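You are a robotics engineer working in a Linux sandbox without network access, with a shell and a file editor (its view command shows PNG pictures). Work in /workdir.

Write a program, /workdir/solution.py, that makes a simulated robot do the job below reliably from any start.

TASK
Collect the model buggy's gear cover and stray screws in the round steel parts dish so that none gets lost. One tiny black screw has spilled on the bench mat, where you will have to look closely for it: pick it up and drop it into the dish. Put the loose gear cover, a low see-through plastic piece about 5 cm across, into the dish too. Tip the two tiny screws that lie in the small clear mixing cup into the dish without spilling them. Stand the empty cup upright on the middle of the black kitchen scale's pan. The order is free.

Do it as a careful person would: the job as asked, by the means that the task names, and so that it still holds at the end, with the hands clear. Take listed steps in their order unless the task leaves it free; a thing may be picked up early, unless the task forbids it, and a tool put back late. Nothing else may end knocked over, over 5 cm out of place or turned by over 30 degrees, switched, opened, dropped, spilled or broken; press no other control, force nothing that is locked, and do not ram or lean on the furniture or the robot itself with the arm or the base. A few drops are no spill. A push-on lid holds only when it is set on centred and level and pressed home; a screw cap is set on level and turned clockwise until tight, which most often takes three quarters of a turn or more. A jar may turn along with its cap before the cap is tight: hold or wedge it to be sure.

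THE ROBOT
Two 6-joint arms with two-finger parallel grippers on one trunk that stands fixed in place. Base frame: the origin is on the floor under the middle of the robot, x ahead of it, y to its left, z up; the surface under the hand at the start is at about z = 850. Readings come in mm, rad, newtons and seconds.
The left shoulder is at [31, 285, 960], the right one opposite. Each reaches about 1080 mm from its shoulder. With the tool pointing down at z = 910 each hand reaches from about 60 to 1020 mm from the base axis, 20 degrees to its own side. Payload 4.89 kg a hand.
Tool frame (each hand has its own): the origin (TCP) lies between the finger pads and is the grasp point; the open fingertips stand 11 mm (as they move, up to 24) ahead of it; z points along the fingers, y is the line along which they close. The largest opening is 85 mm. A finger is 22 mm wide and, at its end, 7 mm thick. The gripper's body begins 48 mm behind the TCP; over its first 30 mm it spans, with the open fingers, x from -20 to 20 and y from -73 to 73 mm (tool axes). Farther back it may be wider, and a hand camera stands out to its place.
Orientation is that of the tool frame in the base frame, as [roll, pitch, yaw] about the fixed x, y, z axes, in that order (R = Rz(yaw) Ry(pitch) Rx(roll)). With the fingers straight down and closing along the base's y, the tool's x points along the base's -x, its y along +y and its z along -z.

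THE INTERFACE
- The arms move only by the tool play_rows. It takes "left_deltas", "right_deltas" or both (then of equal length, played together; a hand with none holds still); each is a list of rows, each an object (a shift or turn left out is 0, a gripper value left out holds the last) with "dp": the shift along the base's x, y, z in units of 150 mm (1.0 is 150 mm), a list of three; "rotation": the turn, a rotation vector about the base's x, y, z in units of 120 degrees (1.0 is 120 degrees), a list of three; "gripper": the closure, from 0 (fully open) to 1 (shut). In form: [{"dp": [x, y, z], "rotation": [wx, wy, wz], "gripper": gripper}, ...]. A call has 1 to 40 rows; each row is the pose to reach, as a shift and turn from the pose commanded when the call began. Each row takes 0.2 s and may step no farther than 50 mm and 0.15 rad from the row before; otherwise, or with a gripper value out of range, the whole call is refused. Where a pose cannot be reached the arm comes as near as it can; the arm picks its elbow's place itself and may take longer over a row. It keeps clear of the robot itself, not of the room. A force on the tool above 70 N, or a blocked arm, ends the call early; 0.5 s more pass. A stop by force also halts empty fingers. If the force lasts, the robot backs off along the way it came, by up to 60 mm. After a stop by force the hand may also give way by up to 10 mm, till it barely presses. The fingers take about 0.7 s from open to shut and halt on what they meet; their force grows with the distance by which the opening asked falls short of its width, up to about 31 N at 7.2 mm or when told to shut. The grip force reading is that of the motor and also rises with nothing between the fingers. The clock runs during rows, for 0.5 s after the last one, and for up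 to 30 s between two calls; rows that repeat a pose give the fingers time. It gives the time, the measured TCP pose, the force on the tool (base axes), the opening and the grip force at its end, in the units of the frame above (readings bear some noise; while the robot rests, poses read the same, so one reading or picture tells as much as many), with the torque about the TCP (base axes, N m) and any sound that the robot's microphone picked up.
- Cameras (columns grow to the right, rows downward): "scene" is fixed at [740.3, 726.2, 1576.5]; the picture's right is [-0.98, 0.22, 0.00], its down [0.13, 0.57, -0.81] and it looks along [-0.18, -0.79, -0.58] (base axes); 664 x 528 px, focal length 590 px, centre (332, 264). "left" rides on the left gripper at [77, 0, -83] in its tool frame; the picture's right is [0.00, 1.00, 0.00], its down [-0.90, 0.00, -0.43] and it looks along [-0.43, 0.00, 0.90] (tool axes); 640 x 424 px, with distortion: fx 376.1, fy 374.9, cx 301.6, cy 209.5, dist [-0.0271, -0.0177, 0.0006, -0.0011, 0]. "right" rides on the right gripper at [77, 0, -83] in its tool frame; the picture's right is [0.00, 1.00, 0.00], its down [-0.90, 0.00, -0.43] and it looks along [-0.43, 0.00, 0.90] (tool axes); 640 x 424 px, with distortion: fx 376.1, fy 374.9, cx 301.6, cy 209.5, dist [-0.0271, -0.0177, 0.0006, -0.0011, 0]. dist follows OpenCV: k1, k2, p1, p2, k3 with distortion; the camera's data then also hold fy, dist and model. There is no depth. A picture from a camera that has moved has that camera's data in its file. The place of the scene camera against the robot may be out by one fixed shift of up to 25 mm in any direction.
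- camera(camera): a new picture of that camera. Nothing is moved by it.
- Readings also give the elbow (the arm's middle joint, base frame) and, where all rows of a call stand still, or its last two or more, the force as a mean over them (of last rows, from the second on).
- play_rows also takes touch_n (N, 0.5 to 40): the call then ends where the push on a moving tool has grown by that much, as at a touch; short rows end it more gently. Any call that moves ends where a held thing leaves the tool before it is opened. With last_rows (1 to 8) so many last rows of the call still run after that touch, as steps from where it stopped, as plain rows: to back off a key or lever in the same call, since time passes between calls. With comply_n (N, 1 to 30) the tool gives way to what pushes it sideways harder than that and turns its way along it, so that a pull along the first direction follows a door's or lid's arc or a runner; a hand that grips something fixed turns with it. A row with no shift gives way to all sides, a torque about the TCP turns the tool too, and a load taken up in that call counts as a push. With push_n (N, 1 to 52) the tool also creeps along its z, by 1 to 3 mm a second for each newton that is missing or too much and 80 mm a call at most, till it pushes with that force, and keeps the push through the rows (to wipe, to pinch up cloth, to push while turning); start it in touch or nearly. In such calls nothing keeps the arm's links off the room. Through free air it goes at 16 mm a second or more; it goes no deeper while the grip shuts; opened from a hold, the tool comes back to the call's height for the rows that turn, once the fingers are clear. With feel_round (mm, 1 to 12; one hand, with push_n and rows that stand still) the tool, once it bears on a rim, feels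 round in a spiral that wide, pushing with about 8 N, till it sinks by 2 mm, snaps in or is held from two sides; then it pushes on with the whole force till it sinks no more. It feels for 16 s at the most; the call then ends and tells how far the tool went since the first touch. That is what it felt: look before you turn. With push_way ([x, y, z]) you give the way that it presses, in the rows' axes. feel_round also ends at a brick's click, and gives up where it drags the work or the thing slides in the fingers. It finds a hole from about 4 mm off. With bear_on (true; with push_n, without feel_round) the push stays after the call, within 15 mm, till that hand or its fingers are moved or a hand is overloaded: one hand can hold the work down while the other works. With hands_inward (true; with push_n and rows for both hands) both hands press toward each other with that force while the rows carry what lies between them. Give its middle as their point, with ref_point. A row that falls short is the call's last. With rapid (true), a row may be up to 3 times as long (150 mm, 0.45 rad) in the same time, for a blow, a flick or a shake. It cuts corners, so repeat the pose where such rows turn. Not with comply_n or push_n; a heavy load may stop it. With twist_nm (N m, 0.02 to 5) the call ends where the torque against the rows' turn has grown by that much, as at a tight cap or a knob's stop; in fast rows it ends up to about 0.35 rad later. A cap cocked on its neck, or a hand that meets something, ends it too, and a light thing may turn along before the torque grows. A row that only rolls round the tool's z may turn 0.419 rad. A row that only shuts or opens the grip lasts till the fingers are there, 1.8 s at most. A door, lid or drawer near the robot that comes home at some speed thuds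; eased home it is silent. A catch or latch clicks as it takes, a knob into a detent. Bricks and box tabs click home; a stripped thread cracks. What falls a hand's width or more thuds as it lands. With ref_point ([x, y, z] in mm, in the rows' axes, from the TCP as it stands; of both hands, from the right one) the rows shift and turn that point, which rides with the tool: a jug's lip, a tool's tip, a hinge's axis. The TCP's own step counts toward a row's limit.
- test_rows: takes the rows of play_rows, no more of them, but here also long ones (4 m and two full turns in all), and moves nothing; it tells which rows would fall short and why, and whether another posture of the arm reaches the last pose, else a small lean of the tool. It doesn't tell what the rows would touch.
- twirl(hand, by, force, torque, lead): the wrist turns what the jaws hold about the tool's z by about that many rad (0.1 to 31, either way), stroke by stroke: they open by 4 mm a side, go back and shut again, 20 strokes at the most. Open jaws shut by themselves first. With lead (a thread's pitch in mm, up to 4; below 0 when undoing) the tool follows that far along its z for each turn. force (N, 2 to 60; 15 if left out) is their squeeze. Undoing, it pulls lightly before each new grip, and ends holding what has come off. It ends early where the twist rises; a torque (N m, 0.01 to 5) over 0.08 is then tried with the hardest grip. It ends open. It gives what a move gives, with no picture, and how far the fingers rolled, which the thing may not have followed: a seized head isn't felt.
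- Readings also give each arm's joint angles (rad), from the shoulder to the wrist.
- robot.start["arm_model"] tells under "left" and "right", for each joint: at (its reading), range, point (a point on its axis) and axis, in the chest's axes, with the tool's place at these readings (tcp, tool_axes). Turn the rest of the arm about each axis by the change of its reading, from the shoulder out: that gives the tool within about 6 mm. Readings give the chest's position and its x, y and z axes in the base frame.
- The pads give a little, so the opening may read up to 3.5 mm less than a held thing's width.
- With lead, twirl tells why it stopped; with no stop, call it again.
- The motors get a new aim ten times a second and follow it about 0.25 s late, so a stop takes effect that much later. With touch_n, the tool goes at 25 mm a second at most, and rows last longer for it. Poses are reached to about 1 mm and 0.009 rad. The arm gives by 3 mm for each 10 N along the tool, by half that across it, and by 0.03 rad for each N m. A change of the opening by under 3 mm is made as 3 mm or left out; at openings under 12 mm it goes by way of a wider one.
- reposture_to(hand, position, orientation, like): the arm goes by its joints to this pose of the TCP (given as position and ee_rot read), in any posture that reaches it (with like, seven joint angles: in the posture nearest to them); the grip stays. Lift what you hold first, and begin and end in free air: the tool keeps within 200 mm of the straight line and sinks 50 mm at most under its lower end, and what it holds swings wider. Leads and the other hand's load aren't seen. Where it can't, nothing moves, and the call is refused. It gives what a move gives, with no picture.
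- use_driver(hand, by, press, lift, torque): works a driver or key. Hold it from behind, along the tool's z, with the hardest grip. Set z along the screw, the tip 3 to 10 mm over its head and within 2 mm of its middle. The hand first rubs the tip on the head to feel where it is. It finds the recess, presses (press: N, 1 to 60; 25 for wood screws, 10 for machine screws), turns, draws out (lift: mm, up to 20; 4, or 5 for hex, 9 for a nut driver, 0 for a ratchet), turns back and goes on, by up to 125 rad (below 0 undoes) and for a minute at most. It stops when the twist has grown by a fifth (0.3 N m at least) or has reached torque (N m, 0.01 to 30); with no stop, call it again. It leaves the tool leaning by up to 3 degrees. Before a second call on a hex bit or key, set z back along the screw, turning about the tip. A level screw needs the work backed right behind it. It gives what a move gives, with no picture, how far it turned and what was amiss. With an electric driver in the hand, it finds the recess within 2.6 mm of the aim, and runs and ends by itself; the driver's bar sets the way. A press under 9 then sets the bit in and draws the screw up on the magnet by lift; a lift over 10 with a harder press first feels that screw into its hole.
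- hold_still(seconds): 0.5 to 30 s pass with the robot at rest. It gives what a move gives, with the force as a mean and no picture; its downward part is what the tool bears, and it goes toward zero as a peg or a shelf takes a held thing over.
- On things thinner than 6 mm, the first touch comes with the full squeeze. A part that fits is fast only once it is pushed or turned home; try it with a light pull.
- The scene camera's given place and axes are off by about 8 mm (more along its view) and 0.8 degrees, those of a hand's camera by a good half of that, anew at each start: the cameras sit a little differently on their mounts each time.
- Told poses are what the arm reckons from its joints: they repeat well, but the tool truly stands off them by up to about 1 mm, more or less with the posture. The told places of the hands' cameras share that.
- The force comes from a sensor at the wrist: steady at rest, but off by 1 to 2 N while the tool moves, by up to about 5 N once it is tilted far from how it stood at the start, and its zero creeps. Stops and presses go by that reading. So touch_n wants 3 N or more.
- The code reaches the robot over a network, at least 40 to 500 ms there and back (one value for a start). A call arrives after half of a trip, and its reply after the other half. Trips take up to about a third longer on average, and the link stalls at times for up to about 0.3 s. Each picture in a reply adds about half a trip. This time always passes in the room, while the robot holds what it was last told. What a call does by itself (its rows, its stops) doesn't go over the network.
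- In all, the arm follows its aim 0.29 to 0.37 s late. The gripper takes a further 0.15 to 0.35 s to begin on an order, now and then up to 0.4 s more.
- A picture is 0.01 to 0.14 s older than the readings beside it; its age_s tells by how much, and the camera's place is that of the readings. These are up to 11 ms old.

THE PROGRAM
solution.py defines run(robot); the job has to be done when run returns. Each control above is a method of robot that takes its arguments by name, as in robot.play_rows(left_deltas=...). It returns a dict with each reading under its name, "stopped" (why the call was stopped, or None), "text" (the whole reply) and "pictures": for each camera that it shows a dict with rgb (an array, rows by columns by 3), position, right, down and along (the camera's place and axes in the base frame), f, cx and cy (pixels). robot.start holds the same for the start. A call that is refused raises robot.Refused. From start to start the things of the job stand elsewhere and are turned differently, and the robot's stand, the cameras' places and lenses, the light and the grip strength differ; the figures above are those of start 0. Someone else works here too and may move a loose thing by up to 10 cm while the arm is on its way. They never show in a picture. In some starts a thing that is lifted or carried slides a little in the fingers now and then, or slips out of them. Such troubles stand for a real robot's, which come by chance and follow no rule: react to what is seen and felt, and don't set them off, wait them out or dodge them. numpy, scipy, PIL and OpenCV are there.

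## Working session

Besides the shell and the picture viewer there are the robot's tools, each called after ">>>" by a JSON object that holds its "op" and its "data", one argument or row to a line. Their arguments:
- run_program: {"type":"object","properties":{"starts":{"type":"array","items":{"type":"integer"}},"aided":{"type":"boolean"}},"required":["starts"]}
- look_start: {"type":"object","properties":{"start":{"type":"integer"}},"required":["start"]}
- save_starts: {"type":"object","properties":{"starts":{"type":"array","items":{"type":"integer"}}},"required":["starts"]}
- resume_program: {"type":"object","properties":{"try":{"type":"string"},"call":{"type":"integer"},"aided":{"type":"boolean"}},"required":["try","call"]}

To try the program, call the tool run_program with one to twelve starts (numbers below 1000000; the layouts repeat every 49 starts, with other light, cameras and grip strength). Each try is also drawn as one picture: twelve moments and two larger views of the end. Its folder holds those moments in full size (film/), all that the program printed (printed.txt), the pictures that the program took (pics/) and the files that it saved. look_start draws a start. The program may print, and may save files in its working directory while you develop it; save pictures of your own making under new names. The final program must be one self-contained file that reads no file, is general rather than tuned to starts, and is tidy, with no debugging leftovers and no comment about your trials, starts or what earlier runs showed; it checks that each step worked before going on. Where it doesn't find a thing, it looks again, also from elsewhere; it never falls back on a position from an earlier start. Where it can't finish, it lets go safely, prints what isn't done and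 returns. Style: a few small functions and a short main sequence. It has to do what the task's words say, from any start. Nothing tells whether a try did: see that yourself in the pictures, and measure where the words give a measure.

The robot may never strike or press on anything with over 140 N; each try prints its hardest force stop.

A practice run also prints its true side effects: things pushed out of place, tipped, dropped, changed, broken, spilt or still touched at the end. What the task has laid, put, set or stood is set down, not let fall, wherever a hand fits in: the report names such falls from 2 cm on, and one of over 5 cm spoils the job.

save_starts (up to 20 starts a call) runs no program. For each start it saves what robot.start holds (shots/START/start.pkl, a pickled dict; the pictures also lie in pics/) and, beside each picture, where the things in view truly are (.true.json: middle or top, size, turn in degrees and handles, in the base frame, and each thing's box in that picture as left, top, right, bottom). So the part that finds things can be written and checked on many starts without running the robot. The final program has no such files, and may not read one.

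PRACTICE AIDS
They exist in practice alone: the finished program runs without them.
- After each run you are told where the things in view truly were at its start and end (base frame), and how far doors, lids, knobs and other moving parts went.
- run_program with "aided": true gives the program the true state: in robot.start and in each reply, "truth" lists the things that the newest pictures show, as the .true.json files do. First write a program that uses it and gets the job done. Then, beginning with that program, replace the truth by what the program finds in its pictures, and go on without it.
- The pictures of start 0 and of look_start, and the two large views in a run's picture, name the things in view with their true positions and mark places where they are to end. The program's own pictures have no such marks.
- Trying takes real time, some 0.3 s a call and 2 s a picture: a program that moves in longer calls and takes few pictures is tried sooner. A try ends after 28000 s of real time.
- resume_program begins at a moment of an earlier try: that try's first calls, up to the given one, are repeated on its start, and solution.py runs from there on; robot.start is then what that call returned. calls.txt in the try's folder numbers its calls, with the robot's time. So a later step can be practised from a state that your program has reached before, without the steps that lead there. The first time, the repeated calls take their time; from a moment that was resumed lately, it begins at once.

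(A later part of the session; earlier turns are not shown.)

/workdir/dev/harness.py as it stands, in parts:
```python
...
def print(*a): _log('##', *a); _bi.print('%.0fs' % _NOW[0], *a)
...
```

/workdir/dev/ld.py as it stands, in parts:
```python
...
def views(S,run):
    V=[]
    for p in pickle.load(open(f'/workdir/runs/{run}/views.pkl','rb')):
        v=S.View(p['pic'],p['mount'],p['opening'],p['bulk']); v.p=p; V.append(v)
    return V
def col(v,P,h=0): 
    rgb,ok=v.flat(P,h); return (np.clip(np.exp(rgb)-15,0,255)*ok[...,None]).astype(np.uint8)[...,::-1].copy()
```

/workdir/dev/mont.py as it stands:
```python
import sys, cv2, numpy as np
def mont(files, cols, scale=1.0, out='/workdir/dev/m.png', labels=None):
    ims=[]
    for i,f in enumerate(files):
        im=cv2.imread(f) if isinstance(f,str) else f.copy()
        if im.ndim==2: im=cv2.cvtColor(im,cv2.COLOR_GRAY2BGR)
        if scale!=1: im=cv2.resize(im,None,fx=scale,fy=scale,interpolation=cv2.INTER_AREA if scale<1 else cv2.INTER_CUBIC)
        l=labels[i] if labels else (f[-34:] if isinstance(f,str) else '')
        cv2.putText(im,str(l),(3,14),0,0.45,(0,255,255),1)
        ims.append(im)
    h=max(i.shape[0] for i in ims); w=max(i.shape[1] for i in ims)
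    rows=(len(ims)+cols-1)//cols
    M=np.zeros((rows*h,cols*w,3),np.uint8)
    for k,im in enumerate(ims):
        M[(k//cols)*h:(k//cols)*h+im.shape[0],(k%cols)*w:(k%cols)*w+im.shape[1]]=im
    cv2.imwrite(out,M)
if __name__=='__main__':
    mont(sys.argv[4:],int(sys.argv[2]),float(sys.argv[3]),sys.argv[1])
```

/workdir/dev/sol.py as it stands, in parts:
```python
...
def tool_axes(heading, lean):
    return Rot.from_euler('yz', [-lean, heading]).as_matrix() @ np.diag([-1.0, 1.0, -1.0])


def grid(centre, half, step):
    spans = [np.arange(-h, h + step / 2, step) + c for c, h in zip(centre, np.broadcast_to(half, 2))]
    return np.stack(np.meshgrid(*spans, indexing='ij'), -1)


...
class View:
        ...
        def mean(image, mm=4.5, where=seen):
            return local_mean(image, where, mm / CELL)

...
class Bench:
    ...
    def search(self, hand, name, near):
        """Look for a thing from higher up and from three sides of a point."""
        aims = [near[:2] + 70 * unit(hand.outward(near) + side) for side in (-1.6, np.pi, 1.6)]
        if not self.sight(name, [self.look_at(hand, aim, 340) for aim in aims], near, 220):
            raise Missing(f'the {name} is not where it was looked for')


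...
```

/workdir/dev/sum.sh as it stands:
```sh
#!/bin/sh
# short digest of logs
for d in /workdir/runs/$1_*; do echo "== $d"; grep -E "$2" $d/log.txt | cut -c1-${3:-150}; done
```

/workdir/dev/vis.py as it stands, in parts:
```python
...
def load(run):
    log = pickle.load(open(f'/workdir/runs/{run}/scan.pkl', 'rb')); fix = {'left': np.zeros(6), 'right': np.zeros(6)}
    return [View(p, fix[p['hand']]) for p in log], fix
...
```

```bash
cd /workdir; dev/sum.sh 023 "##|STOP|short|grip (0|25|37|35) |cup lie|cover lie|grip pose (screw|cover)|floor|cover in" 150 | head -220
```

```text
== /workdir/runs/023_start51
 111.1 p26 grip pose screw left [822.   4. 875. -39.   0.] turn -10 [1, 1, 1, -5]
 124.4 p26 grip 0 5.3
 157.3 p28 floor 64 [ 25.  -25.5] ['0.23', '0.04', '0.03']
 186.5 p31 grip 37 44.8
 247.3 p36 cup lie floor 18 0.63 [508.8 240.1   0. ] 0 err [-0.2 -0.9] true {'tilt': 0, 'yaw': -42.0}
 247.3 p36 floor 16 ['0.00', '0.00', '-0.00']
 253.5 p37 floor 64 [6.5 7.5] [ 24.5 -25. ] [ 16. -11.] ['0.32', '0.22', '0.20']
 273.5 p39 cover lie [984.   34.    2.6] err [0. 0.] angle err 2
 273.5 p39 grip pose cover left [460. -44. 888.   1.   0.] turn 50 [-20, -20, -20, -20]
 273.5 p39 grip pose cover left [981.  36. 877. -33.  22.] turn -10 [8, 8, 8, 8]
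 284.4 p39 grip 25 34.4
 294.1 p40 grip pose cover left [453. -52. 891. -50.  23.] turn 0 [-20, -20, -20, -20]
 321.0 p41 cover in dish True
 340.4 p45 cup lie floor 18 0.65 [508.8 241.1   0. ] 0 err [-0.2  0.1] true {'tilt': 0, 'yaw': -42.0}
 340.4 p45 floor 16 ['0.00', '0.00', '0.00']
== /workdir/runs/023_start57
 103.3 p26 grip pose screw right [926. -45. 876.  23.   9.] turn 0 [1, 1, 1, -4]
 115.9 p26 grip 0 4.8
 138.9 p28 floor 64 [25.   8.5] ['0.22', '0.03', '0.03']
 165.7 p31 grip 37 43.5
 226.6 p36 cup lie floor 18 0.60 [609.2 191.3   0. ] 0 err [0.2 0.3] true {'tilt': 0, 'yaw': -82.0}
 226.6 p36 floor 16 ['0.00', '0.00', '0.00']
 233.2 p37 floor 64 [22.5  8. ] [ -1.5 -51.5] [-0.5 -0.5] ['0.22', '0.18', '0.15']
 239.8 p38 cover lie [1002.    22.     1.7] err [0. 0.] angle err 0
 239.8 p38 grip pose cover right [ 646. -196.  888.    1.    0.] turn -20 [-20, -20, -20, -20]
 239.8 p38 grip pose cover right [999.  17. 876.  55.  40.] turn 30 [7, 7, 7, 7]
 251.7 p38 grip 25 33.6
 260.2 p39 grip pose cover right [ 656. -205.  891.   20.   40.] turn 0 [-21, -21, -21, -21]
 280.2 p40 cover in dish False
 284.9 p41 cover in dish True
 304.6 p45 cup lie floor 18 0.59 [609.2 191.3   0. ] 0 err [0.2 0.3] true {'tilt': 0, 'yaw': -82.0}
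 304.6 p45 floor 16 ['0.00', '-0.00', '-0.00']
== /workdir/runs/023_start58
 101.9 p26 grip pose screw right [822. -46. 875.  26.   0.] turn 0 [1, 1, 1, -11]
 114.5 p26 grip 0 4.4
 138.2 p28 floor 64 [31.5 12.5] ['0.30', '0.02', '0.02']
 164.6 p31 grip 37 44.4
 227.5 p36 cup lie floor 18 0.63 [508.9 190.1   0. ] 0 err [-1.1 -0.9] true {'tilt': 0, 'yaw': -126.0}
 227.5 p36 floor 16 ['0.00', '0.00', '0.00']
 234.7 p37 floor 64 [31.5 12.5] [  8.5 -17. ] [-4.5 -8. ] ['0.30', '0.17', '0.14']
 248.7 p38 cover lie [983.  201.    5.6] err [1. 1.] angle err 4
 248.7 p38 grip pose cover left [ 432. -244.  888.   -1.    0.] turn 60 [-20, -20, -20, -20]
 248.7 p38 grip pose cover left [982. 202. 876. -23.  10.] turn -10 [8, 4, -122, -122]
 265.7 p38 grip 25 35.2
 277.9 p39 grip pose cover left [ 433. -229.  890.  -60.    9.] turn 0 [-20, -20, -20, -20]
 304.9 p40 cover in dish True
 325.0 p44 cup lie floor 18 0.62 [508.9 190.1   0. ] 0 err [-1.1 -0.9] true {'tilt': 0, 'yaw': -126.0}
 325.0 p44 floor 16 ['0.00', '0.00', '0.00']
== /workdir/runs/023_start59
 101.4 p26 grip pose screw right [871. -47. 875.  25.   0.] turn 0 [1, 1, 1, -11]
 114.7 p26 grip 0 4.4
 138.3 p28 floor 64 [34.5  1.5] ['0.23', '0.02', '0.01']
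 166.7 p31 grip 37 44.0
 229.1 p36 cup lie floor 18 0.58 [557.1 190.3   0. ] 0 err [-1.9  0.3] true {'tilt': 0, 'yaw': 54.0}
 229.1 p36 floor 16 ['0.01', '0.00', '0.00']
 237.4 p37 floor 64 [34.   1.5] [-17. -21.] [ 34.  -20.5] ['0.22', '0.17', '0.16']
 246.9 p38 cover lie [ 943.  -162.     3.7] err [-2. -1.] angle err 0
 246.9 p38 grip pose cover right [ 560. -426.  888.   -1.    0.] turn 0 [-20, -20, -20, -20]
 246.9 p38 grip pose cover right [ 942. -160.  877.  -64.   18.] turn -80 [8, 8, -3, -87]
 266.9 p38 grip 25 49.6
 277.2 p39 grip pose cover right [ 558. -412.  891.    1.   18.] turn 0 [-20, -20, -20, -20]
 294.9 p40 cover in dish True
 315.5 p44 cup lie floor 18 0.57 [557.1 190.3   0. ] 0 err [-1.9  0.3] true {'tilt': 0, 'yaw': 54.0}
 315.5 p44 floor 16 ['0.00', '0.00', '0.00']
== /workdir/runs/023_start60
 128.6 p26 grip pose screw left [870.   6. 875. -27.   3.] turn 0 [1, 1, 1, -5]
 144.2 p26 grip 0 0.0
 144.2 p26 ## collect_screw: the fingers have no sound hold of the screw
 161.8 p28 grip pose screw left [870.   5. 875. -17.   3.] turn 10 [1, 1, 1, -5]
 177.4 p28 grip 0 0.0
 177.4 p28 ## collect_screw: the fingers have no sound hold of the screw
 194.8 p30 grip pose screw left [872.   4. 875. -37.   3.] turn -10 [1, 1, 1, -5]
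 210.4 p30 grip 0 1.2
 210.4 p30 ## collect_screw: the fingers have no sound hold of the screw
 227.7 p32 grip pose screw left [872.   4. 875. -27.   3.] turn 0 [1, 1, 1, -5]
 243.3 p32 grip 0 4.8
 280.7 p34 floor 64 [ 19.5 -27.5] ['0.30', '0.03', '0.03']
 312.0 p37 grip 37 44.9
 381.1 p42 cup lie floor 18 0.60 [558.9 236.2   0. ] 0 err [1.9 0.2] true {'tilt': 0, 'yaw': 28.0}
 381.1 p42 floor 16 ['0.00', '0.00', '0.00']
 389.4 p43 floor 64 [ 19.  -27.5] [ 4.5 -8. ] [ 9.5 -6. ] ['0.24', '0.19', '0.12']
 404.1 p44 cover lie [819.  114.    6.1] err [3. 4.] angle err 123
 404.1 p44 grip pose cover left [ 498. -232.  888.   -6.    0.] turn 50 [-20, -20, -20, -20]
 404.1 p44 grip pose cover left [819. 114. 874.   8.   0.] turn 30 [8, 8, 0, -24]
 417.1 p44 grip 25 35.2
 427.4 p45 grip pose cover left [ 491. -220.  889.  -56.    0.] turn 0 [-20, -20, -20, -20]
 457.9 p46 cover in dish True
 481.9 p50 cup lie floor 18 0.59 [558.9 236.2   0. ] 0 err [1.9 0.2] true {'tilt': 0, 'yaw': 28.0}
 481.9 p50 floor 16 ['0.01', '0.00', '0.00']
== /workdir/runs/023_start62
 126.1 p26 grip pose screw right [871. -96. 875.  22.   0.] turn 0 [1, 1, 1, -11]
 141.8 p26 grip 0 4.8
 169.5 p28 floor 64 [35. 11.] ['0.35', '0.03', '0.03']
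 205.6 p31 grip 37 44.2
 276.0 p36 cup lie floor 18 0.15 [596.8 147.4   1.7] 84 err [114.8  -3.6] true {'tilt': 0, 'yaw': -79.0}
 302.4 p41 cup lie floor 18 0.37 [463. 133.   0.] 180 err [-19. -18.] true {'tilt': 0, 'yaw': -79.0}
 316.6 p41 grip 35 34.9
 316.6 p41 ## empty_cup: the fingers have no sound hold of the cup
 346.3 p45 cup lie floor 18 0.37 [460.  139.    4.7] 84 err [-20. -16.] true {'tilt': 0, 'yaw': -80.0}
 355.7 p45 ## empty_cup: the fingers met something on their way to the cup
 385.1 p49 cup lie floor 18 0.37 [460.  139.    4.7] 84 err [-19. -17.] true {'tilt': 0, 'yaw': -80.0}
 397.0 p49 grip 35 35.5
 397.0 p49 ## empty_cup: the fingers have no sound hold of the cup
 426.7 p53 cup lie floor 18 0.53 [460. 163.   0.] 0 err [0. 0.] true {'tilt': 0, 'yaw': -87.0}
 426.7 p53 floor 16 ['0.03', '0.02', '0.02']
 440.7 p53 grip 37 44.8
 482.3 p57 cup lie floor 18 0.64 [554.6 140.5   0. ] 0 err [-0.4  0.5] true {'tilt': 0, 'yaw': -94.0}
 482.3 p57 floor 16 ['0.00', '0.00', '0.00']
 490.8 p58 floor 64 [35. 11.] [ 5.5 14. ] [31.5 -6. ] ['0.36', '0.24', '0.24']
 498.2 p59 cover lie [692.    0.    0.7] err [-1.  1.] angle err -1
 498.2 p59 grip pose cover right [ 524. -294.  888.    5.    0.] turn -10 [-20, -20, -20, -20]
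 498.2 p59 grip pose cover right [692.   0. 874.  74.   0.] turn 40 [8, 8, 8, 8]
 511.8 p59 grip 25 34.9
 521.5 p60 grip pose cover right [ 526. -308.  888.   14.   -0.] turn 0 [-20, -20, -20, -20]
 543.0 p61 cover in dish True
 567.6 p65 cup lie floor 18 0.63 [554.6 141.5   0. ] 0 err [-0.4  1.5] true {'tilt': 0, 'yaw': -94.0}
 567.6 p65 floor 16 ['0.00', '0.00', '0.00']
== /workdir/runs/023_start64
 106.0 p26 grip pose screw left [771.  56. 875. -37.   0.] turn -10 [1, 1, 1, -5]
 119.7 p26 grip 0 0.0
 119.7 p26 ## collect_screw: the fingers have no sound hold of the screw
 133.9 p28 grip pose screw left [774.  58. 875.  13.   0.] turn 40 [1, 1, 1, -5]
 146.5 p28 grip 0 4.4
 179.6 p30 floor 64 [ 11.  -14.5] ['0.31', '0.03', '0.03']
 205.5 p33 grip 37 44.5
 265.5 p38 cup lie floor 18 0.73 [460.1 289.7   0. ] 0 err [ 0.1 -0.3] true {'tilt': 0, 'yaw': 37.0}
 265.5 p38 floor 16 ['0.00', '0.00', '0.00']
 273.0 p39 floor 64 [ 11. -14.] [ 5.5 -1.5] [-12.  -43.5] ['0.33', '0.25', '0.15']
 280.2 p40 cover lie [952.  -62.    5.2] err [ 1. -1.] angle err 3
 280.2 p40 grip pose cover right [ 426. -172.  888.    4.    0.] turn -30 [-20, -20, -20, -20]
 280.2 p40 grip pose cover right [950. -63. 876.  22.  13.] turn 0 [8, 8, 8, 8]
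 290.5 p40 grip 25 49.9
 299.8 p41 grip pose cover right [ 413. -166.  890.   36.   13.] turn 0 [-20, -20, -20, -20]
 317.7 p42 cover in dish True
 337.1 p46 cup lie floor 18 0.69 [460.1 289.7   0. ] 0 err [ 0.1 -0.3] true {'tilt': 0, 'yaw': 37.0}
 337.1 p46 floor 16 ['0.00', '0.00', '0.00']
== /workdir/runs/023_start68
 121.0 p26 grip pose screw left [822.   6. 875. -29.   0.] turn 0 [1, 1, 1, -11]
 136.1 p26 grip 0 5.9
 136.1 p26 ## collect_screw: the fingers have no sound hold of the screw
 150.9 p28 grip pose screw left [822.   6. 875.  12.   0.] turn 40 [1, 1, 1, -11]
 165.4 p28 grip 0 4.5
 201.2 p30 floor 64 [ 15. -17.] ['0.23', '0.03', '0.03']
 230.1 p33 grip 37 44.8
 296.0 p38 cup lie floor 18 0.66 [508.5 239.9   0. ] 0 err [0.5 1.9] true {'tilt': 0, 'yaw': -57.0}
 296.0 p38 floor 16 ['0.00', '0.00', '0.00']
 303.3 p39 floor 64 [ 7.5 -6. ] [ 15.5 -15. ] [ -4.  -11.5] ['0.29', '0.20', '0.15']
 316.9 p40 cover lie [699.   64.    5.9] err [0. 0.] angle err 4
 316.9 p40 grip pose cover left [ 454. -170.  888.   -6.    0.] turn 50 [-20, -20, -20, -20]
 316.9 p40 grip pose cover left [699.  64. 874. -39.   0.] turn -10 [8, 8, 8, 8]
 328.8 p40 grip 25 34.6
 338.3 p41 grip pose cover left [ 449. -158.  888.  -56.   -0.] turn 0 [-20, -20, -20, -20]
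 367.6 p42 cover in dish True
 389.3 p46 cup lie floor 18 0.66 [508.5 239.9   0. ] 0 err [0.5 1.9] true {'tilt': 0, 'yaw': -57.0}
 389.3 p46 floor 16 ['0.00', '0.00', '0.00']
```

```bash
cd /workdir; sed -n '/ 205.6 /,$p' runs/023_start62/log.txt | cut -c1-170 | head -60; echo; grep -vE "find|mount|detour" runs/023_start60/log.txt | head -30 | cut -c1-170; echo;  grep -vE "find|mount|detour" runs/023_start64/log.txt | head -16 | cut -c1-170; cat dev/ld.py
```

```text
 205.6 p31 grip 37 44.2
 216.6 p32 find dish 1 [ 528. -296.    0.] score 0.45 err [ 0. -3.]
 234.2 p32 grip pose cup right [556. 138. 907.  48.  50.] turn 0 [17, 17, 17, 17]
 234.2 p32 detour [ 523.9 -280.8] [540.2 -46.3] [556.5 138.3]
 245.8 p32 touch [556. 138. 891.  48.  50.] [556. 139. 907.  48.  50.]
 262.5 p34 find scale 2 [538. 140.   0.] score 0.95 err [-2.  0.]
 276.0 p36 cup lie floor 18 0.15 [596.8 147.4   1.7] 84 err [114.8  -3.6] true {'tilt': 0, 'yaw': -79.0}
 291.3 p39 find cup 3 None score 0.22 err None
 302.4 p41 cup lie floor 18 0.37 [463. 133.   0.] 180 err [-19. -18.] true {'tilt': 0, 'yaw': -79.0}
 302.4 p41 grip pose cup right [458. 126. 903.  54.  50.] turn 0 [13, 13, 13, 13]
 316.6 p41 grip 35 34.9
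 316.6 p41 ## empty_cup: the fingers have no sound hold of the cup
 332.7 p43 find scale 2 [540. 140.   0.] score 0.95 err [0. 0.]
 346.3 p45 cup lie floor 18 0.37 [460.  139.    4.7] 84 err [-20. -16.] true {'tilt': 0, 'yaw': -80.0}
 355.7 p45 touch [460. 133. 898.  90.  34.] [460. 133. 937.  90.  34.]
 355.7 p45 ## empty_cup: the fingers met something on their way to the cup
 371.7 p47 find scale 2 [540. 140.   0.] score 0.96 err [0. 0.]
 385.1 p49 cup lie floor 18 0.37 [460.  139.    4.7] 84 err [-19. -17.] true {'tilt': 0, 'yaw': -80.0}
 397.0 p49 grip 35 35.5
 397.0 p49 ## empty_cup: the fingers have no sound hold of the cup
 413.5 p51 find scale 2 [538. 140.   0.] score 0.95 err [-2.  0.]
 426.7 p53 cup lie floor 18 0.53 [460. 163.   0.] 0 err [0. 0.] true {'tilt': 0, 'yaw': -87.0}
 426.7 p53 floor 16 ['0.03', '0.02', '0.02']
 426.7 p53 grip pose cup right [459. 161. 907.  56.  50.] turn 0 [17, 17, 17, 17]
 440.7 p53 grip 37 44.8
 442.9 p53 grip pose cup right [554. 138. 907.  48.  50.] turn 0 [17, 17, 17, 17]
 452.7 p53 touch [554. 138. 891.  48.  50.] [554. 139. 907.  49.  50.]
 468.8 p55 find scale 2 [538. 140.   0.] score 0.95 err [-2.  0.]
 482.3 p57 cup lie floor 18 0.64 [554.6 140.5   0. ] 0 err [-0.4  0.5] true {'tilt': 0, 'yaw': -94.0}
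 482.3 p57 floor 16 ['0.00', '0.00', '0.00']
 490.8 p58 find dish 1 [ 524. -294.    0.] score 0.79 err [-4. -1.]
 490.8 p58 floor 64 [35. 11.] [ 5.5 14. ] [31.5 -6. ] ['0.36', '0.24', '0.24']
 498.2 p59 find cover 1 [694.    0.    0.8] score 0.81 err [1. 1.]
 498.2 p59 cover lie [692.    0.    0.7] err [-1.  1.] angle err -1
 498.2 p59 grip pose cover right [ 524. -294.  888.    5.    0.] turn -10 [-20, -20, -20, -20]
 498.2 p59 grip pose cover right [692.   0. 874.  74.   0.] turn 40 [8, 8, 8, 8]
 511.8 p59 grip 25 34.9
 513.9 p59 detour [691.6   0.5] [ 627.7 -216.4] [ 563.7 -283.2]
 521.5 p60 find dish 1 [ 526. -294.    0.] score 0.58 err [-2. -1.]
 521.5 p60 grip pose cover right [ 526. -308.  888.   14.   -0.] turn 0 [-20, -20, -20, -20]
 532.5 p60 touch [ 526. -308.  872.   14.   -0.] [ 526. -308.  889.   13.   -0.]
 543.0 p61 find dish 1 [ 524. -294.    0.] score 0.79 err [-4. -1.]
 543.0 p61 cover in dish True
 554.6 p63 find scale 2 [538. 140.   0.] score 0.95 err [-2.  0.]
 567.6 p65 cup lie floor 18 0.63 [554.6 141.5   0. ] 0 err [-0.4  1.5] true {'tilt': 0, 'yaw': -94.0}
 567.6 p65 floor 16 ['0.00', '0.00', '0.00']

  79.9 p24 specks 24 0.7 [873.   5.] [ 724. -104.] [1091. -319.] [2.6 1.6 1.5] err None
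 123.9 p25 specks 1 2.9 [871.5   4.5] [4.5 1.7 1.6] err [-1.5 -0.5]
 128.6 p26 specks 1 2.9 [871.5   5. ] [4.5 1.3 1.2] err [-1.5  0. ]
 128.6 p26 grip pose screw left [870.   6. 875. -27.   3.] turn 0 [1, 1, 1, -5]
 135.5 p26 grip 18 18.4
 140.3 p26 touch [870.   6. 869. -27.   3.] [870.   5. 874. -27.   3.]
 144.2 p26 grip 0 0.0
 144.2 p26 ## collect_screw: the fingers have no sound hold of the screw
 146.9 p26 grip 16.0 16.0
 157.0 p27 specks 1 1.25 [871.5   5. ] [4.1 1.8 1.7] err [-1.5  0. ]
 161.8 p28 specks 1 1.25 [871.5   5. ] [3.9 1.3 1.2] err [-1.5  0. ]
 161.8 p28 grip pose screw left [870.   5. 875. -17.   3.] turn 10 [1, 1, 1, -5]
 168.2 p28 grip 18 18.4
 173.1 p28 touch [870.   5. 869. -17.   3.] [870.   5. 874. -17.   3.]
 177.4 p28 grip 0 0.0
 177.4 p28 ## collect_screw: the fingers have no sound hold of the screw
 180.0 p28 grip 16.0 16.0
 190.1 p29 specks 1 1.25 [872.5   4.5] [4.1 1.6 1.6] err [-0.5  0.5]
 194.8 p30 specks 1 1.25 [872.   4.] [3.7 1.4 1.3] err [-1.  0.]
 194.8 p30 grip pose screw left [872.   4. 875. -37.   3.] turn -10 [1, 1, 1, -5]
 201.6 p30 grip 18 17.7
 206.4 p30 touch [872.   4. 869. -37.   3.] [872.   4. 875. -37.   3.]
 210.4 p30 grip 0 1.2
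 210.4 p30 ## collect_screw: the fingers have no sound hold of the screw
 213.0 p30 grip 17.2 16.8
 223.0 p31 specks 1 1.25 [873.5   5.5] [4.2 1.6 1.5] err [0.5 1.5]
 227.7 p32 specks 1 1.25 [872.    4.5] [4.2 1.5 1.3] err [-1.   0.5]
 227.7 p32 grip pose screw left [872.   4. 875. -27.   3.] turn 0 [1, 1, 1, -5]
 234.4 p32 grip 18 18.0
 239.2 p32 touch [872.   4. 869. -27.   3.] [873.   5. 874. -27.   3.]

  60.6 p24 specks 24 0.7 [771.  55.] [623. -53.] [763. 179.] [2.1 1.7 1.6] err [-2.  0.]
 102.5 p25 specks 1 2.9 [770.5  56.5] [3.6 1.3 1.2] err [-2.5  1.5]
 106.0 p26 specks 1 2.9 [771.  56.] [3.4 2.1 1.3] err [-2.  1.]
 106.0 p26 grip pose screw left [771.  56. 875. -37.   0.] turn -10 [1, 1, 1, -5]
 111.7 p26 grip 18 17.7
 116.0 p26 touch [771.  56. 869. -37.   0.] [772.  56. 873. -37.  -0.]
 119.7 p26 grip 0 0.0
 119.7 p26 ## collect_screw: the fingers have no sound hold of the screw
 122.0 p26 grip 16.0 16.1
 130.3 p27 specks 1 1.25 [772.  57.] [2.8 1.3 1.2] err [-2.  1.]
 133.9 p28 specks 1 1.25 [773.5  58. ] [3.4 1.9 1.4] err [-0.5  2. ]
 133.9 p28 grip pose screw left [774.  58. 875.  13.   0.] turn 40 [1, 1, 1, -5]
 139.3 p28 grip 18 17.9
 143.2 p28 touch [774.  58. 869.  13.   0.] [774.  58. 873.  13.  -0.]
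 146.5 p28 grip 0 4.4
 162.8 p29 grip 20.4 20.0
import pickle, numpy as np, sys
sys.path.insert(0,'/workdir/dev')
from mont import mont
f8=lambda x,a,b:(255*np.clip((np.nan_to_num(x)-a)/(b-a),0,1)).astype(np.uint8)
def load7(S,n):
    import os
    if not os.path.exists(f'/workdir/dev/fix_007_start{n}.pkl'):
        import prep; prep.loadc(f'007_start{n}')
    fix=pickle.load(open(f'/workdir/dev/fix_007_start{n}.pkl','rb'))
    V=[]
    for p in pickle.load(open(f'/workdir/runs/007_start{n}/scan.pkl','rb')):
        v=S.View(p,fix[p['hand']],p['width']); v.tag=p['tag']; V.append(v)
    return V
def tru(V,name):
    for v in V:
        for t in v.pic['truth']:
            if t['name']==name: return np.array(t.get('centre',t.get('top')))[:2]
def views(S,run):
    V=[]
    for p in pickle.load(open(f'/workdir/runs/{run}/views.pkl','rb')):
        v=S.View(p['pic'],p['mount'],p['opening'],p['bulk']); v.p=p; V.append(v)
    return V
def col(v,P,h=0): 
    rgb,ok=v.flat(P,h); return (np.clip(np.exp(rgb)-15,0,255)*ok[...,None]).astype(np.uint8)[...,::-1].copy()
```

```bash
cd /workdir; cat > dev/t40.py <<'E'
import sys,pickle
for run in sys.argv[1:]:
    P=pickle.load(open(f'/workdir/runs/{run}/views.pkl','rb'))
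    print(run)
    for i,p in enumerate(P):
        for t in p['truth'] or []:
            if t['name']=='motor screw' and i>=24 and i<36: print(i,{k:v for k,v in t.items() if k not in('name','box','boxes')})
E
python3 dev/t40.py 023_start60 023_start64 023_start68; grep -n "" runs/023_start60/calls.txt | sed -n 58,72p | cut -c1-260
```

```text
023_start60
24 {'centre': [873.0, 5.0, 852.0], 'size': [4.0, 4.0, 5.0], 'yaw': 37.0, 'tilt': 74, 'foot_top_z': [849.0, 855.0]}
25 {'centre': [873.0, 5.0, 852.0], 'size': [4.0, 4.0, 5.0], 'yaw': 37.0, 'tilt': 74, 'foot_top_z': [849.0, 855.0]}
26 {'centre': [873.0, 5.0, 852.0], 'size': [4.0, 4.0, 5.0], 'yaw': 60.0, 'tilt': 74, 'foot_top_z': [849.0, 855.0]}
27 {'centre': [873.0, 5.0, 852.0], 'size': [4.0, 4.0, 5.0], 'yaw': 60.0, 'tilt': 74, 'foot_top_z': [849.0, 855.0]}
28 {'centre': [873.0, 4.0, 852.0], 'size': [4.0, 4.0, 5.0], 'yaw': 65.0, 'tilt': 74, 'foot_top_z': [849.0, 855.0]}
29 {'centre': [873.0, 4.0, 852.0], 'size': [4.0, 4.0, 5.0], 'yaw': 65.0, 'tilt': 74, 'foot_top_z': [849.0, 855.0]}
30 {'centre': [873.0, 4.0, 852.0], 'size': [4.0, 4.0, 5.0], 'yaw': 54.0, 'tilt': 74, 'foot_top_z': [849.0, 855.0]}
31 {'centre': [873.0, 4.0, 852.0], 'size': [4.0, 4.0, 5.0], 'yaw': 54.0, 'tilt': 74, 'foot_top_z': [849.0, 855.0]}
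32 {'centre': [507.0, -245.0, 962.0], 'size': [4.0, 4.0, 5.0], 'yaw': 14.0, 'tilt': 77, 'foot_top_z': [959.0, 965.0]}
33 {'centre': [516.0, -258.0, 866.0], 'size': [4.0, 4.0, 5.0], 'yaw': 34.0, 'tilt': 74, 'foot_top_z': [863.0, 869.0]}
34 {'centre': [516.0, -258.0, 866.0], 'size': [4.0, 4.0, 5.0], 'yaw': 34.0, 'tilt': 74, 'foot_top_z': [863.0, 869.0]}
35 {'centre': [516.0, -258.0, 866.0], 'size': [4.0, 4.0, 5.0], 'yaw': 34.0, 'tilt': 74, 'foot_top_z': [863.0, 869.0]}
023_start64
24 {'centre': [773.0, 55.0, 852.0], 'size': [4.0, 4.0, 5.0], 'yaw': 37.0, 'tilt': 74, 'foot_top_z': [849.0, 855.0]}
25 {'centre': [773.0, 55.0, 852.0], 'size': [4.0, 4.0, 5.0], 'yaw': 37.0, 'tilt': 74, 'foot_top_z': [849.0, 855.0]}
26 {'centre': [774.0, 56.0, 852.0], 'size': [4.0, 4.0, 5.0], 'yaw': 55.0, 'tilt': 74, 'foot_top_z': [849.0, 855.0]}
27 {'centre': [774.0, 56.0, 852.0], 'size': [4.0, 4.0, 5.0], 'yaw': 55.0, 'tilt': 74, 'foot_top_z': [849.0, 855.0]}
28 {'centre': [437.0, -189.0, 964.0], 'size': [4.0, 4.0, 5.0], 'yaw': 3.0, 'tilt': 57, 'foot_top_z': [960.0, 968.0]}
29 {'centre': [437.0, -186.0, 866.0], 'size': [4.0, 4.0, 5.0], 'yaw': 21.0, 'tilt': 74, 'foot_top_z': [862.0, 870.0]}
30 {'centre': [437.0, -186.0, 866.0], 'size': [4.0, 4.0, 5.0], 'yaw': 21.0, 'tilt': 74, 'foot_top_z': [862.0, 870.0]}
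31 {'centre': [437.0, -186.0, 866.0], 'size': [4.0, 4.0, 5.0], 'yaw': 21.0, 'tilt': 74, 'foot_top_z': [862.0, 870.0]}
32 {'centre': [437.0, -186.0, 866.0], 'size': [4.0, 4.0, 5.0], 'yaw': 21.0, 'tilt': 74, 'foot_top_z': [862.0, 870.0]}
33 {'centre': [437.0, -186.0, 866.0], 'size': [4.0, 4.0, 5.0], 'yaw': 21.0, 'tilt': 74, 'foot_top_z': [862.0, 870.0]}
34 {'centre': [437.0, -186.0, 866.0], 'size': [4.0, 4.0, 5.0], 'yaw': 21.0, 'tilt': 74, 'foot_top_z': [862.0, 870.0]}
35 {'centre': [437.0, -186.0, 866.0], 'size': [4.0, 4.0, 5.0], 'yaw': 21.0, 'tilt': 74, 'foot_top_z': [862.0, 870.0]}
023_start68
24 {'centre': [823.0, 5.0, 852.0], 'size': [4.0, 4.0, 5.0], 'yaw': 37.0, 'tilt': 74, 'foot_top_z': [849.0, 855.0]}
25 {'centre': [823.0, 5.0, 852.0], 'size': [4.0, 4.0, 5.0], 'yaw': 37.0, 'tilt': 74, 'foot_top_z': [849.0, 855.0]}
26 {'centre': [823.0, 5.0, 852.0], 'size': [4.0, 4.0, 5.0], 'yaw': 38.0, 'tilt': 74, 'foot_top_z': [849.0, 855.0]}
27 {'centre': [823.0, 5.0, 852.0], 'size': [4.0, 4.0, 5.0], 'yaw': 38.0, 'tilt': 74, 'foot_top_z': [849.0, 855.0]}
28 {'centre': [466.0, -186.0, 963.0], 'size': [4.0, 4.0, 5.0], 'yaw': -56.0, 'tilt': 72, 'foot_top_z': [960.0, 966.0]}
29 {'centre': [469.0, -187.0, 866.0], 'size': [4.0, 4.0, 5.0], 'yaw': -50.0, 'tilt': 74, 'foot_top_z': [863.0, 869.0]}
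30 {'centre': [469.0, -187.0, 866.0], 'size': [4.0, 4.0, 5.0], 'yaw': -50.0, 'tilt': 74, 'foot_top_z': [863.0, 869.0]}
31 {'centre': [469.0, -187.0, 866.0], 'size': [4.0, 4.0, 5.0], 'yaw': -50.0, 'tilt': 74, 'foot_top_z': [863.0, 869.0]}
32 {'centre': [469.0, -187.0, 866.0], 'size': [4.0, 4.0, 5.0], 'yaw': -50.0, 'tilt': 74, 'foot_top_z': [863.0, 869.0]}
33 {'centre': [469.0, -187.0, 866.0], 'size': [4.0, 4.0, 5.0], 'yaw': -50.0, 'tilt': 74, 'foot_top_z': [863.0, 869.0]}
34 {'centre': [469.0, -187.0, 866.0], 'size': [4.0, 4.0, 5.0], 'yaw': -50.0, 'tilt': 74, 'foot_top_z': [863.0, 869.0]}
35 {'centre': [469.0, -187.0, 866.0], 'size': [4.0, 4.0, 5.0], 'yaw': -50.0, 'tilt': 74, 'foot_top_z': [863.0, 869.0]}
58:58 129.0 s camera
59:59 132.7 s play_rows
60:60 135.5 s play_rows
61:61 137.6 s play_rows
62:62 140.3 s play_rows
63:63 141.8 s play_rows
64:64 144.2 s play_rows
65:65 146.9 s play_rows
66:66 148.9 s play_rows
67:67 150.4 s play_rows
68:68 153.1 s play_rows
69:69 155.5 s play_rows
70:70 157.0 s play_rows
71:71 157.5 s camera
72:72 160.3 s play_rows
```

```bash
cd /workdir/dev; cat > t41.py <<'E'
import sys; sys.path.insert(0,'.')
import sol as S, numpy as np, cv2
from ld import *
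V=views(S,'023_start62')
P=S.grid((480,150),75,0.5)
ims=[];lab=[]
for i in (39,40,43,44,51,52):
    ims.append(col(V[i],P,18+24)); lab.append(str(i))
mont(ims,3,1.3,labels=lab)
E
python3 t41.py
```

```text
(no output)
```

View /workdir/dev/m.png

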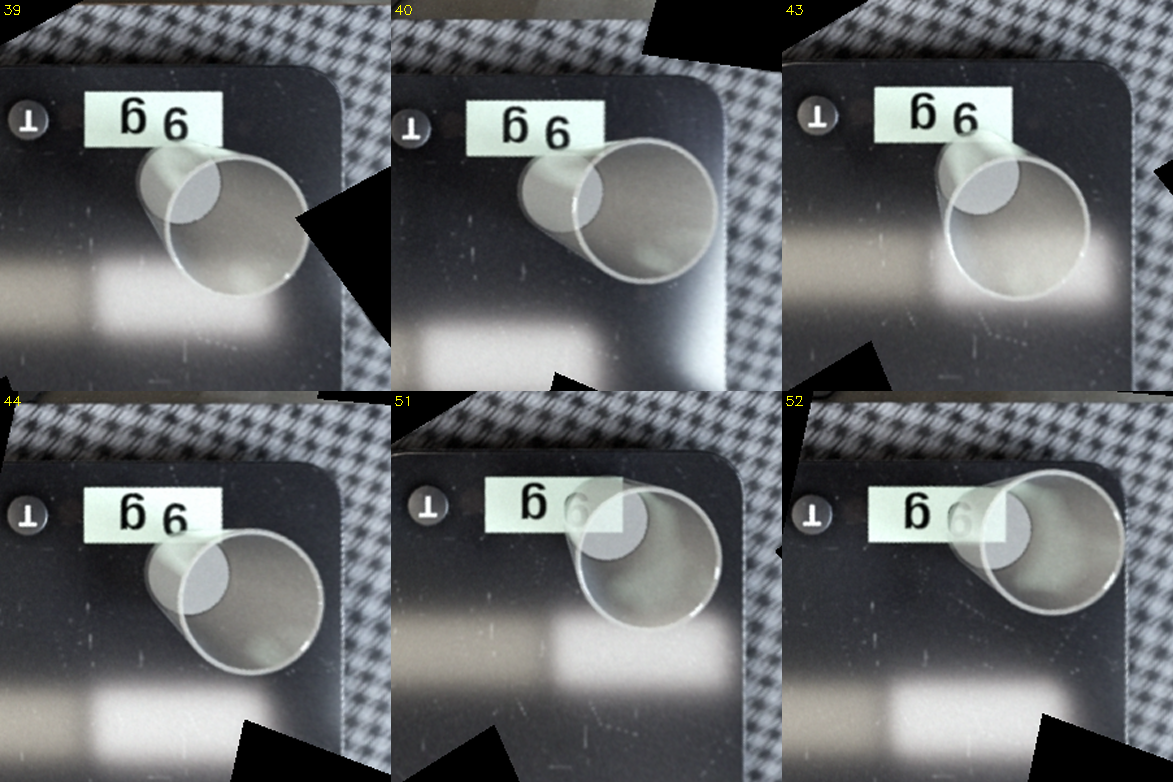

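```bash
cd /workdir; for d in runs/*; do n=$(grep -c "cup lie" $d/log.txt 2>/dev/null); [ "${n:-0}" -gt 0 ] && echo -n "$(basename $d):$n "; done; echo; grep -h "cup lie" runs/01[4-9]*/log.txt runs/02[0-2]*/log.txt | grep -v "'tilt': 0," | cut -c1-150 | head -60; cat dev/x_cup.py
```

```text
015_start49:1 015_start50:1 015_start53:1 015_start57:1 017_start51:1 017_start52:1 017_start57:1 017_start66:1 017_start67:1 018_start16:18 018_start7:17 022_start14:14 023_start51:2 023_start57:2 023_start58:2 023_start59:2 023_start60:2 023_start62:7 023_start64:2 023_start68:2 
 182.7 p35 cup lie floor 0 0.42 [406.9  50.8   0.3] 84 err [0.9 1.8] true {'tilt': 86, 'yaw': -67.0}
 327.3 p47 cup lie floor 0 0.54 [375.5  25.8   5.9] 84 err [0.5 1.8] true {'tilt': 86, 'yaw': -103.0}
 470.9 p59 cup lie floor 18 0.47 [504.6 282.    0.7] 84 err [-0.4 -0. ] true {'tilt': 86, 'yaw': -47.0}
 700.6 p79 cup lie floor 0 0.41 [390.6  38.9   0.2] 84 err [-0.4  1.9] true {'tilt': 86, 'yaw': -79.0}
 846.5 p91 cup lie floor 18 0.86 [479.1 253.    5.9] 84 err [-0.9  1. ] true {'tilt': 86, 'yaw': -115.0}
 319.7 p44 cup lie floor 0 0.46 [588.8  14.8   6.1] 84 err [ 1.8 -0.2] true {'tilt': 86, 'yaw': -95.0}
 489.8 p56 cup lie floor 0 0.56 [552.7   8.8   6.1] 84 err [ 1.7 -1.2] true {'tilt': 86, 'yaw': -99.0}
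 865.4 p84 cup lie floor 0 0.42 [565.9   9.6   5.6] 84 err [ 0.9 -1.4] true {'tilt': 86, 'yaw': 57.0}
 350.7 p50 cup lie floor 0 0.46 [410.1 -19.4   0.2] 84 err [2.1 2.6] true {'tilt': 86, 'yaw': 104.0}
 406.7 p54 cup lie floor 0 0.29 [412.8 -13.    0. ] 180 err [0.8 3. ] true {'tilt': 180, 'yaw': 138.0}
 460.8 p58 cup lie floor 0 0.41 [413.6 -11.9   4. ] 84 err [0.6 2.1] true {'tilt': 86, 'yaw': 139.0}
 608.0 p68 cup lie floor 18 0.66 [508.6 181.9   0.3] 84 err [0.6 1.9] true {'tilt': 86, 'yaw': 110.0}
 664.0 p72 cup lie floor 18 0.46 [505.8 191.7   0. ] 180 err [-0.2  1.7] true {'tilt': 180, 'yaw': 170.0}
 721.1 p76 cup lie floor 18 0.71 [506.1 193.9   4.9] 84 err [0.1 2.9] true {'tilt': 86, 'yaw': -168.0}

def _exp(robot):
    rng = np.random.default_rng(int(robot.start['left_position'][0] * 10))
    bench = Bench(robot); bench.survey()
    home = bench.places['cup'].copy(); real_pour = _G['pour']; n = [0]
    def lazy(b, h):
        n[0] += 1
        if n[0] == 1: b.poured = True
        else: real_pour(b, h)
    _G['pour'] = lazy
    attempt(bench, empty_cup); print('first done')
    hand = bench.hand_for(bench.places['dish'])
    for k in range(6):
        try:
            pan = bench.places['cup'].copy()
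            pick_up(bench, hand, CUP, grip_pose(bench, hand, CUP, bench.places['cup'], bench.floor('cup'), CUP_LEAN))
            spot, floor = (pan, 18) if k % 3 == 2 else (home, 0)
            lean = CUP_LEAN - np.radians([70, 120, 60, 40, 100, 110][k])
            pose = np.r_[spot[:2], MAT + floor + rng.uniform(70, 90), hand.outward(spot) + hand.side * rng.uniform(0.6, 1.5), lean]
            above = np.r_[pose[:2], pose[2] + 60, pose[3], CUP_LEAN]
            bench.hover(hand, above); hand.move(above); hand.move(np.r_[above[:4], lean]); hand.move(pose)
            hand.unload(); hand.set_opening(OPEN); hand.move(hand.pose + 60 * UP); hand.move(np.r_[hand.pose[:4], 0])
            print('dropped', k, pose[:3])
        except Mishap as m:
            print('setup', m); recover(bench)
        attempt(bench, empty_cup)
        t = _T['mixing cup']; print('after', k, t['centre'], t['tilt'])
        if t['tilt'] or 'cup' not in bench.places: break
_run = _exp
```

```bash
cd /workdir/dev; cat > t42.py <<'E'
# collect the stored cup view pairs
import sys,re,glob,pickle; sys.path.insert(0,'.')
import numpy as np
cases=[]
for d in sorted(glob.glob('/workdir/runs/*/log.txt')):
    L=[l for l in open(d) if 'cup lie' in l]
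    if not L: continue
    P=pickle.load(open(d.replace('log.txt','views.pkl'),'rb'))
    for l in L:
        n=int(re.search(r' p(\d+) ',l).group(1)); floor=int(re.search(r'floor (\d+)',l).group(1)) if 'floor' in l else 18
        pair=P[n-2:n]; tr=None
        for p in P[:n]:
            for t in p['truth'] or []:
                if t['name']=='mixing cup': tr=t
        # aim point: where the two optical slants meet the mat
        pts=[]
        for p in pair:
            e=np.array(p['pic']['position']); ax=np.array([p['pic'][k] for k in('right','down','along')]).T
            h=p['pose'][3]; 
            import sol as S
            R=S.tool_axes(*p['pose'][3:]); dr=R@np.array([-np.sin(.25),0,np.cos(.25)]); pts.append(e[:2]+dr[:2]*(850-e[2])/dr[2])
        near=np.mean(pts,0)
        cases.append(dict(run=d.split('/')[-2],n=n,floor=floor,pair=pair,truth=tr,near=near,gap=np.linalg.norm(pts[0]-pts[1])))
        print(cases[-1]['run'],n,floor,near.round(),round(cases[-1]['gap']),tr['centre'],tr['tilt'],round(np.linalg.norm(near-tr['centre'][:2])))
pickle.dump(cases,open('cupcases.pkl','wb'))
E
python3 t42.py | awk '{print}' | grep -v " 0 [0-3]$" | head -70
```

```text
017_start51 36 18 [508. 237.] 0 [430.0, 269.0, 896.0] 0 84
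017_start52 42 18 [605. 237.] 0 [607.0, 241.0, 896.0] 0 4
018_start16 35 0 [395.  41.] 1 [406.0, 49.0, 871.0] 86 14
018_start16 47 0 [392.  41.] 2 [375.0, 24.0, 871.0] 86 24
018_start16 59 18 [506. 242.] 1 [505.0, 282.0, 889.0] 86 40
018_start16 63 18 [505. 283.] 1 [495.0, 265.0, 896.0] 0 20
018_start16 71 0 [397.  41.] 2 [384.0, 44.0, 878.0] 0 13
018_start16 79 0 [395.  40.] 1 [391.0, 37.0, 871.0] 86 4
018_start16 91 18 [504. 241.] 1 [480.0, 252.0, 889.0] 86 27
018_start7 44 0 [571.   5.] 0 [587.0, 15.0, 871.0] 86 19
018_start7 56 0 [569.   6.] 1 [551.0, 10.0, 871.0] 86 19
018_start7 68 18 [557. 186.] 0 [540.0, 189.0, 896.0] 0 18
018_start7 76 0 [573.   5.] 2 [560.0, 12.0, 878.0] 0 15
018_start7 84 0 [569.   7.] 2 [565.0, 11.0, 871.0] 86 6
018_start7 88 0 [567.   8.] 2 [563.0, 9.0, 878.0] 0 4
022_start14 33 18 [509. 190.] 0 [421.0, 208.0, 896.0] 0 90
022_start14 38 18 [431. 156.] 1 [421.0, 208.0, 896.0] 0 53
022_start14 40 18 [431. 226.] 1 [421.0, 208.0, 896.0] 0 21
022_start14 50 0 [412. -20.] 1 [408.0, -22.0, 871.0] 86 5
022_start14 54 0 [410. -18.] 1 [412.0, -16.0, 878.0] 180 3
022_start14 58 0 [413. -12.] 1 [413.0, -14.0, 871.0] 86 2
022_start14 66 18 [508. 191.] 1 [506.0, 188.0, 896.0] 0 4
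022_start14 68 18 [506. 191.] 1 [508.0, 180.0, 889.0] 86 11
022_start14 72 18 [509. 182.] 0 [506.0, 190.0, 896.0] 180 8
022_start14 76 18 [507. 192.] 1 [506.0, 191.0, 889.0] 86 1
023_start58 36 18 [508. 188.] 0 [510.0, 191.0, 896.0] 0 4
023_start60 42 18 [561. 238.] 1 [557.0, 236.0, 896.0] 0 5
023_start62 36 18 [557. 142.] 2 [482.0, 151.0, 896.0] 0 76
023_start62 41 18 [477. 106.] 1 [482.0, 151.0, 896.0] 0 45
023_start62 45 18 [463. 134.] 1 [480.0, 155.0, 896.0] 0 27
023_start62 49 18 [460. 140.] 1 [479.0, 156.0, 896.0] 0 25
023_start62 53 18 [460. 139.] 1 [460.0, 163.0, 896.0] 0 24
023_start64 38 18 [459. 287.] 2 [460.0, 290.0, 896.0] 0 4
```

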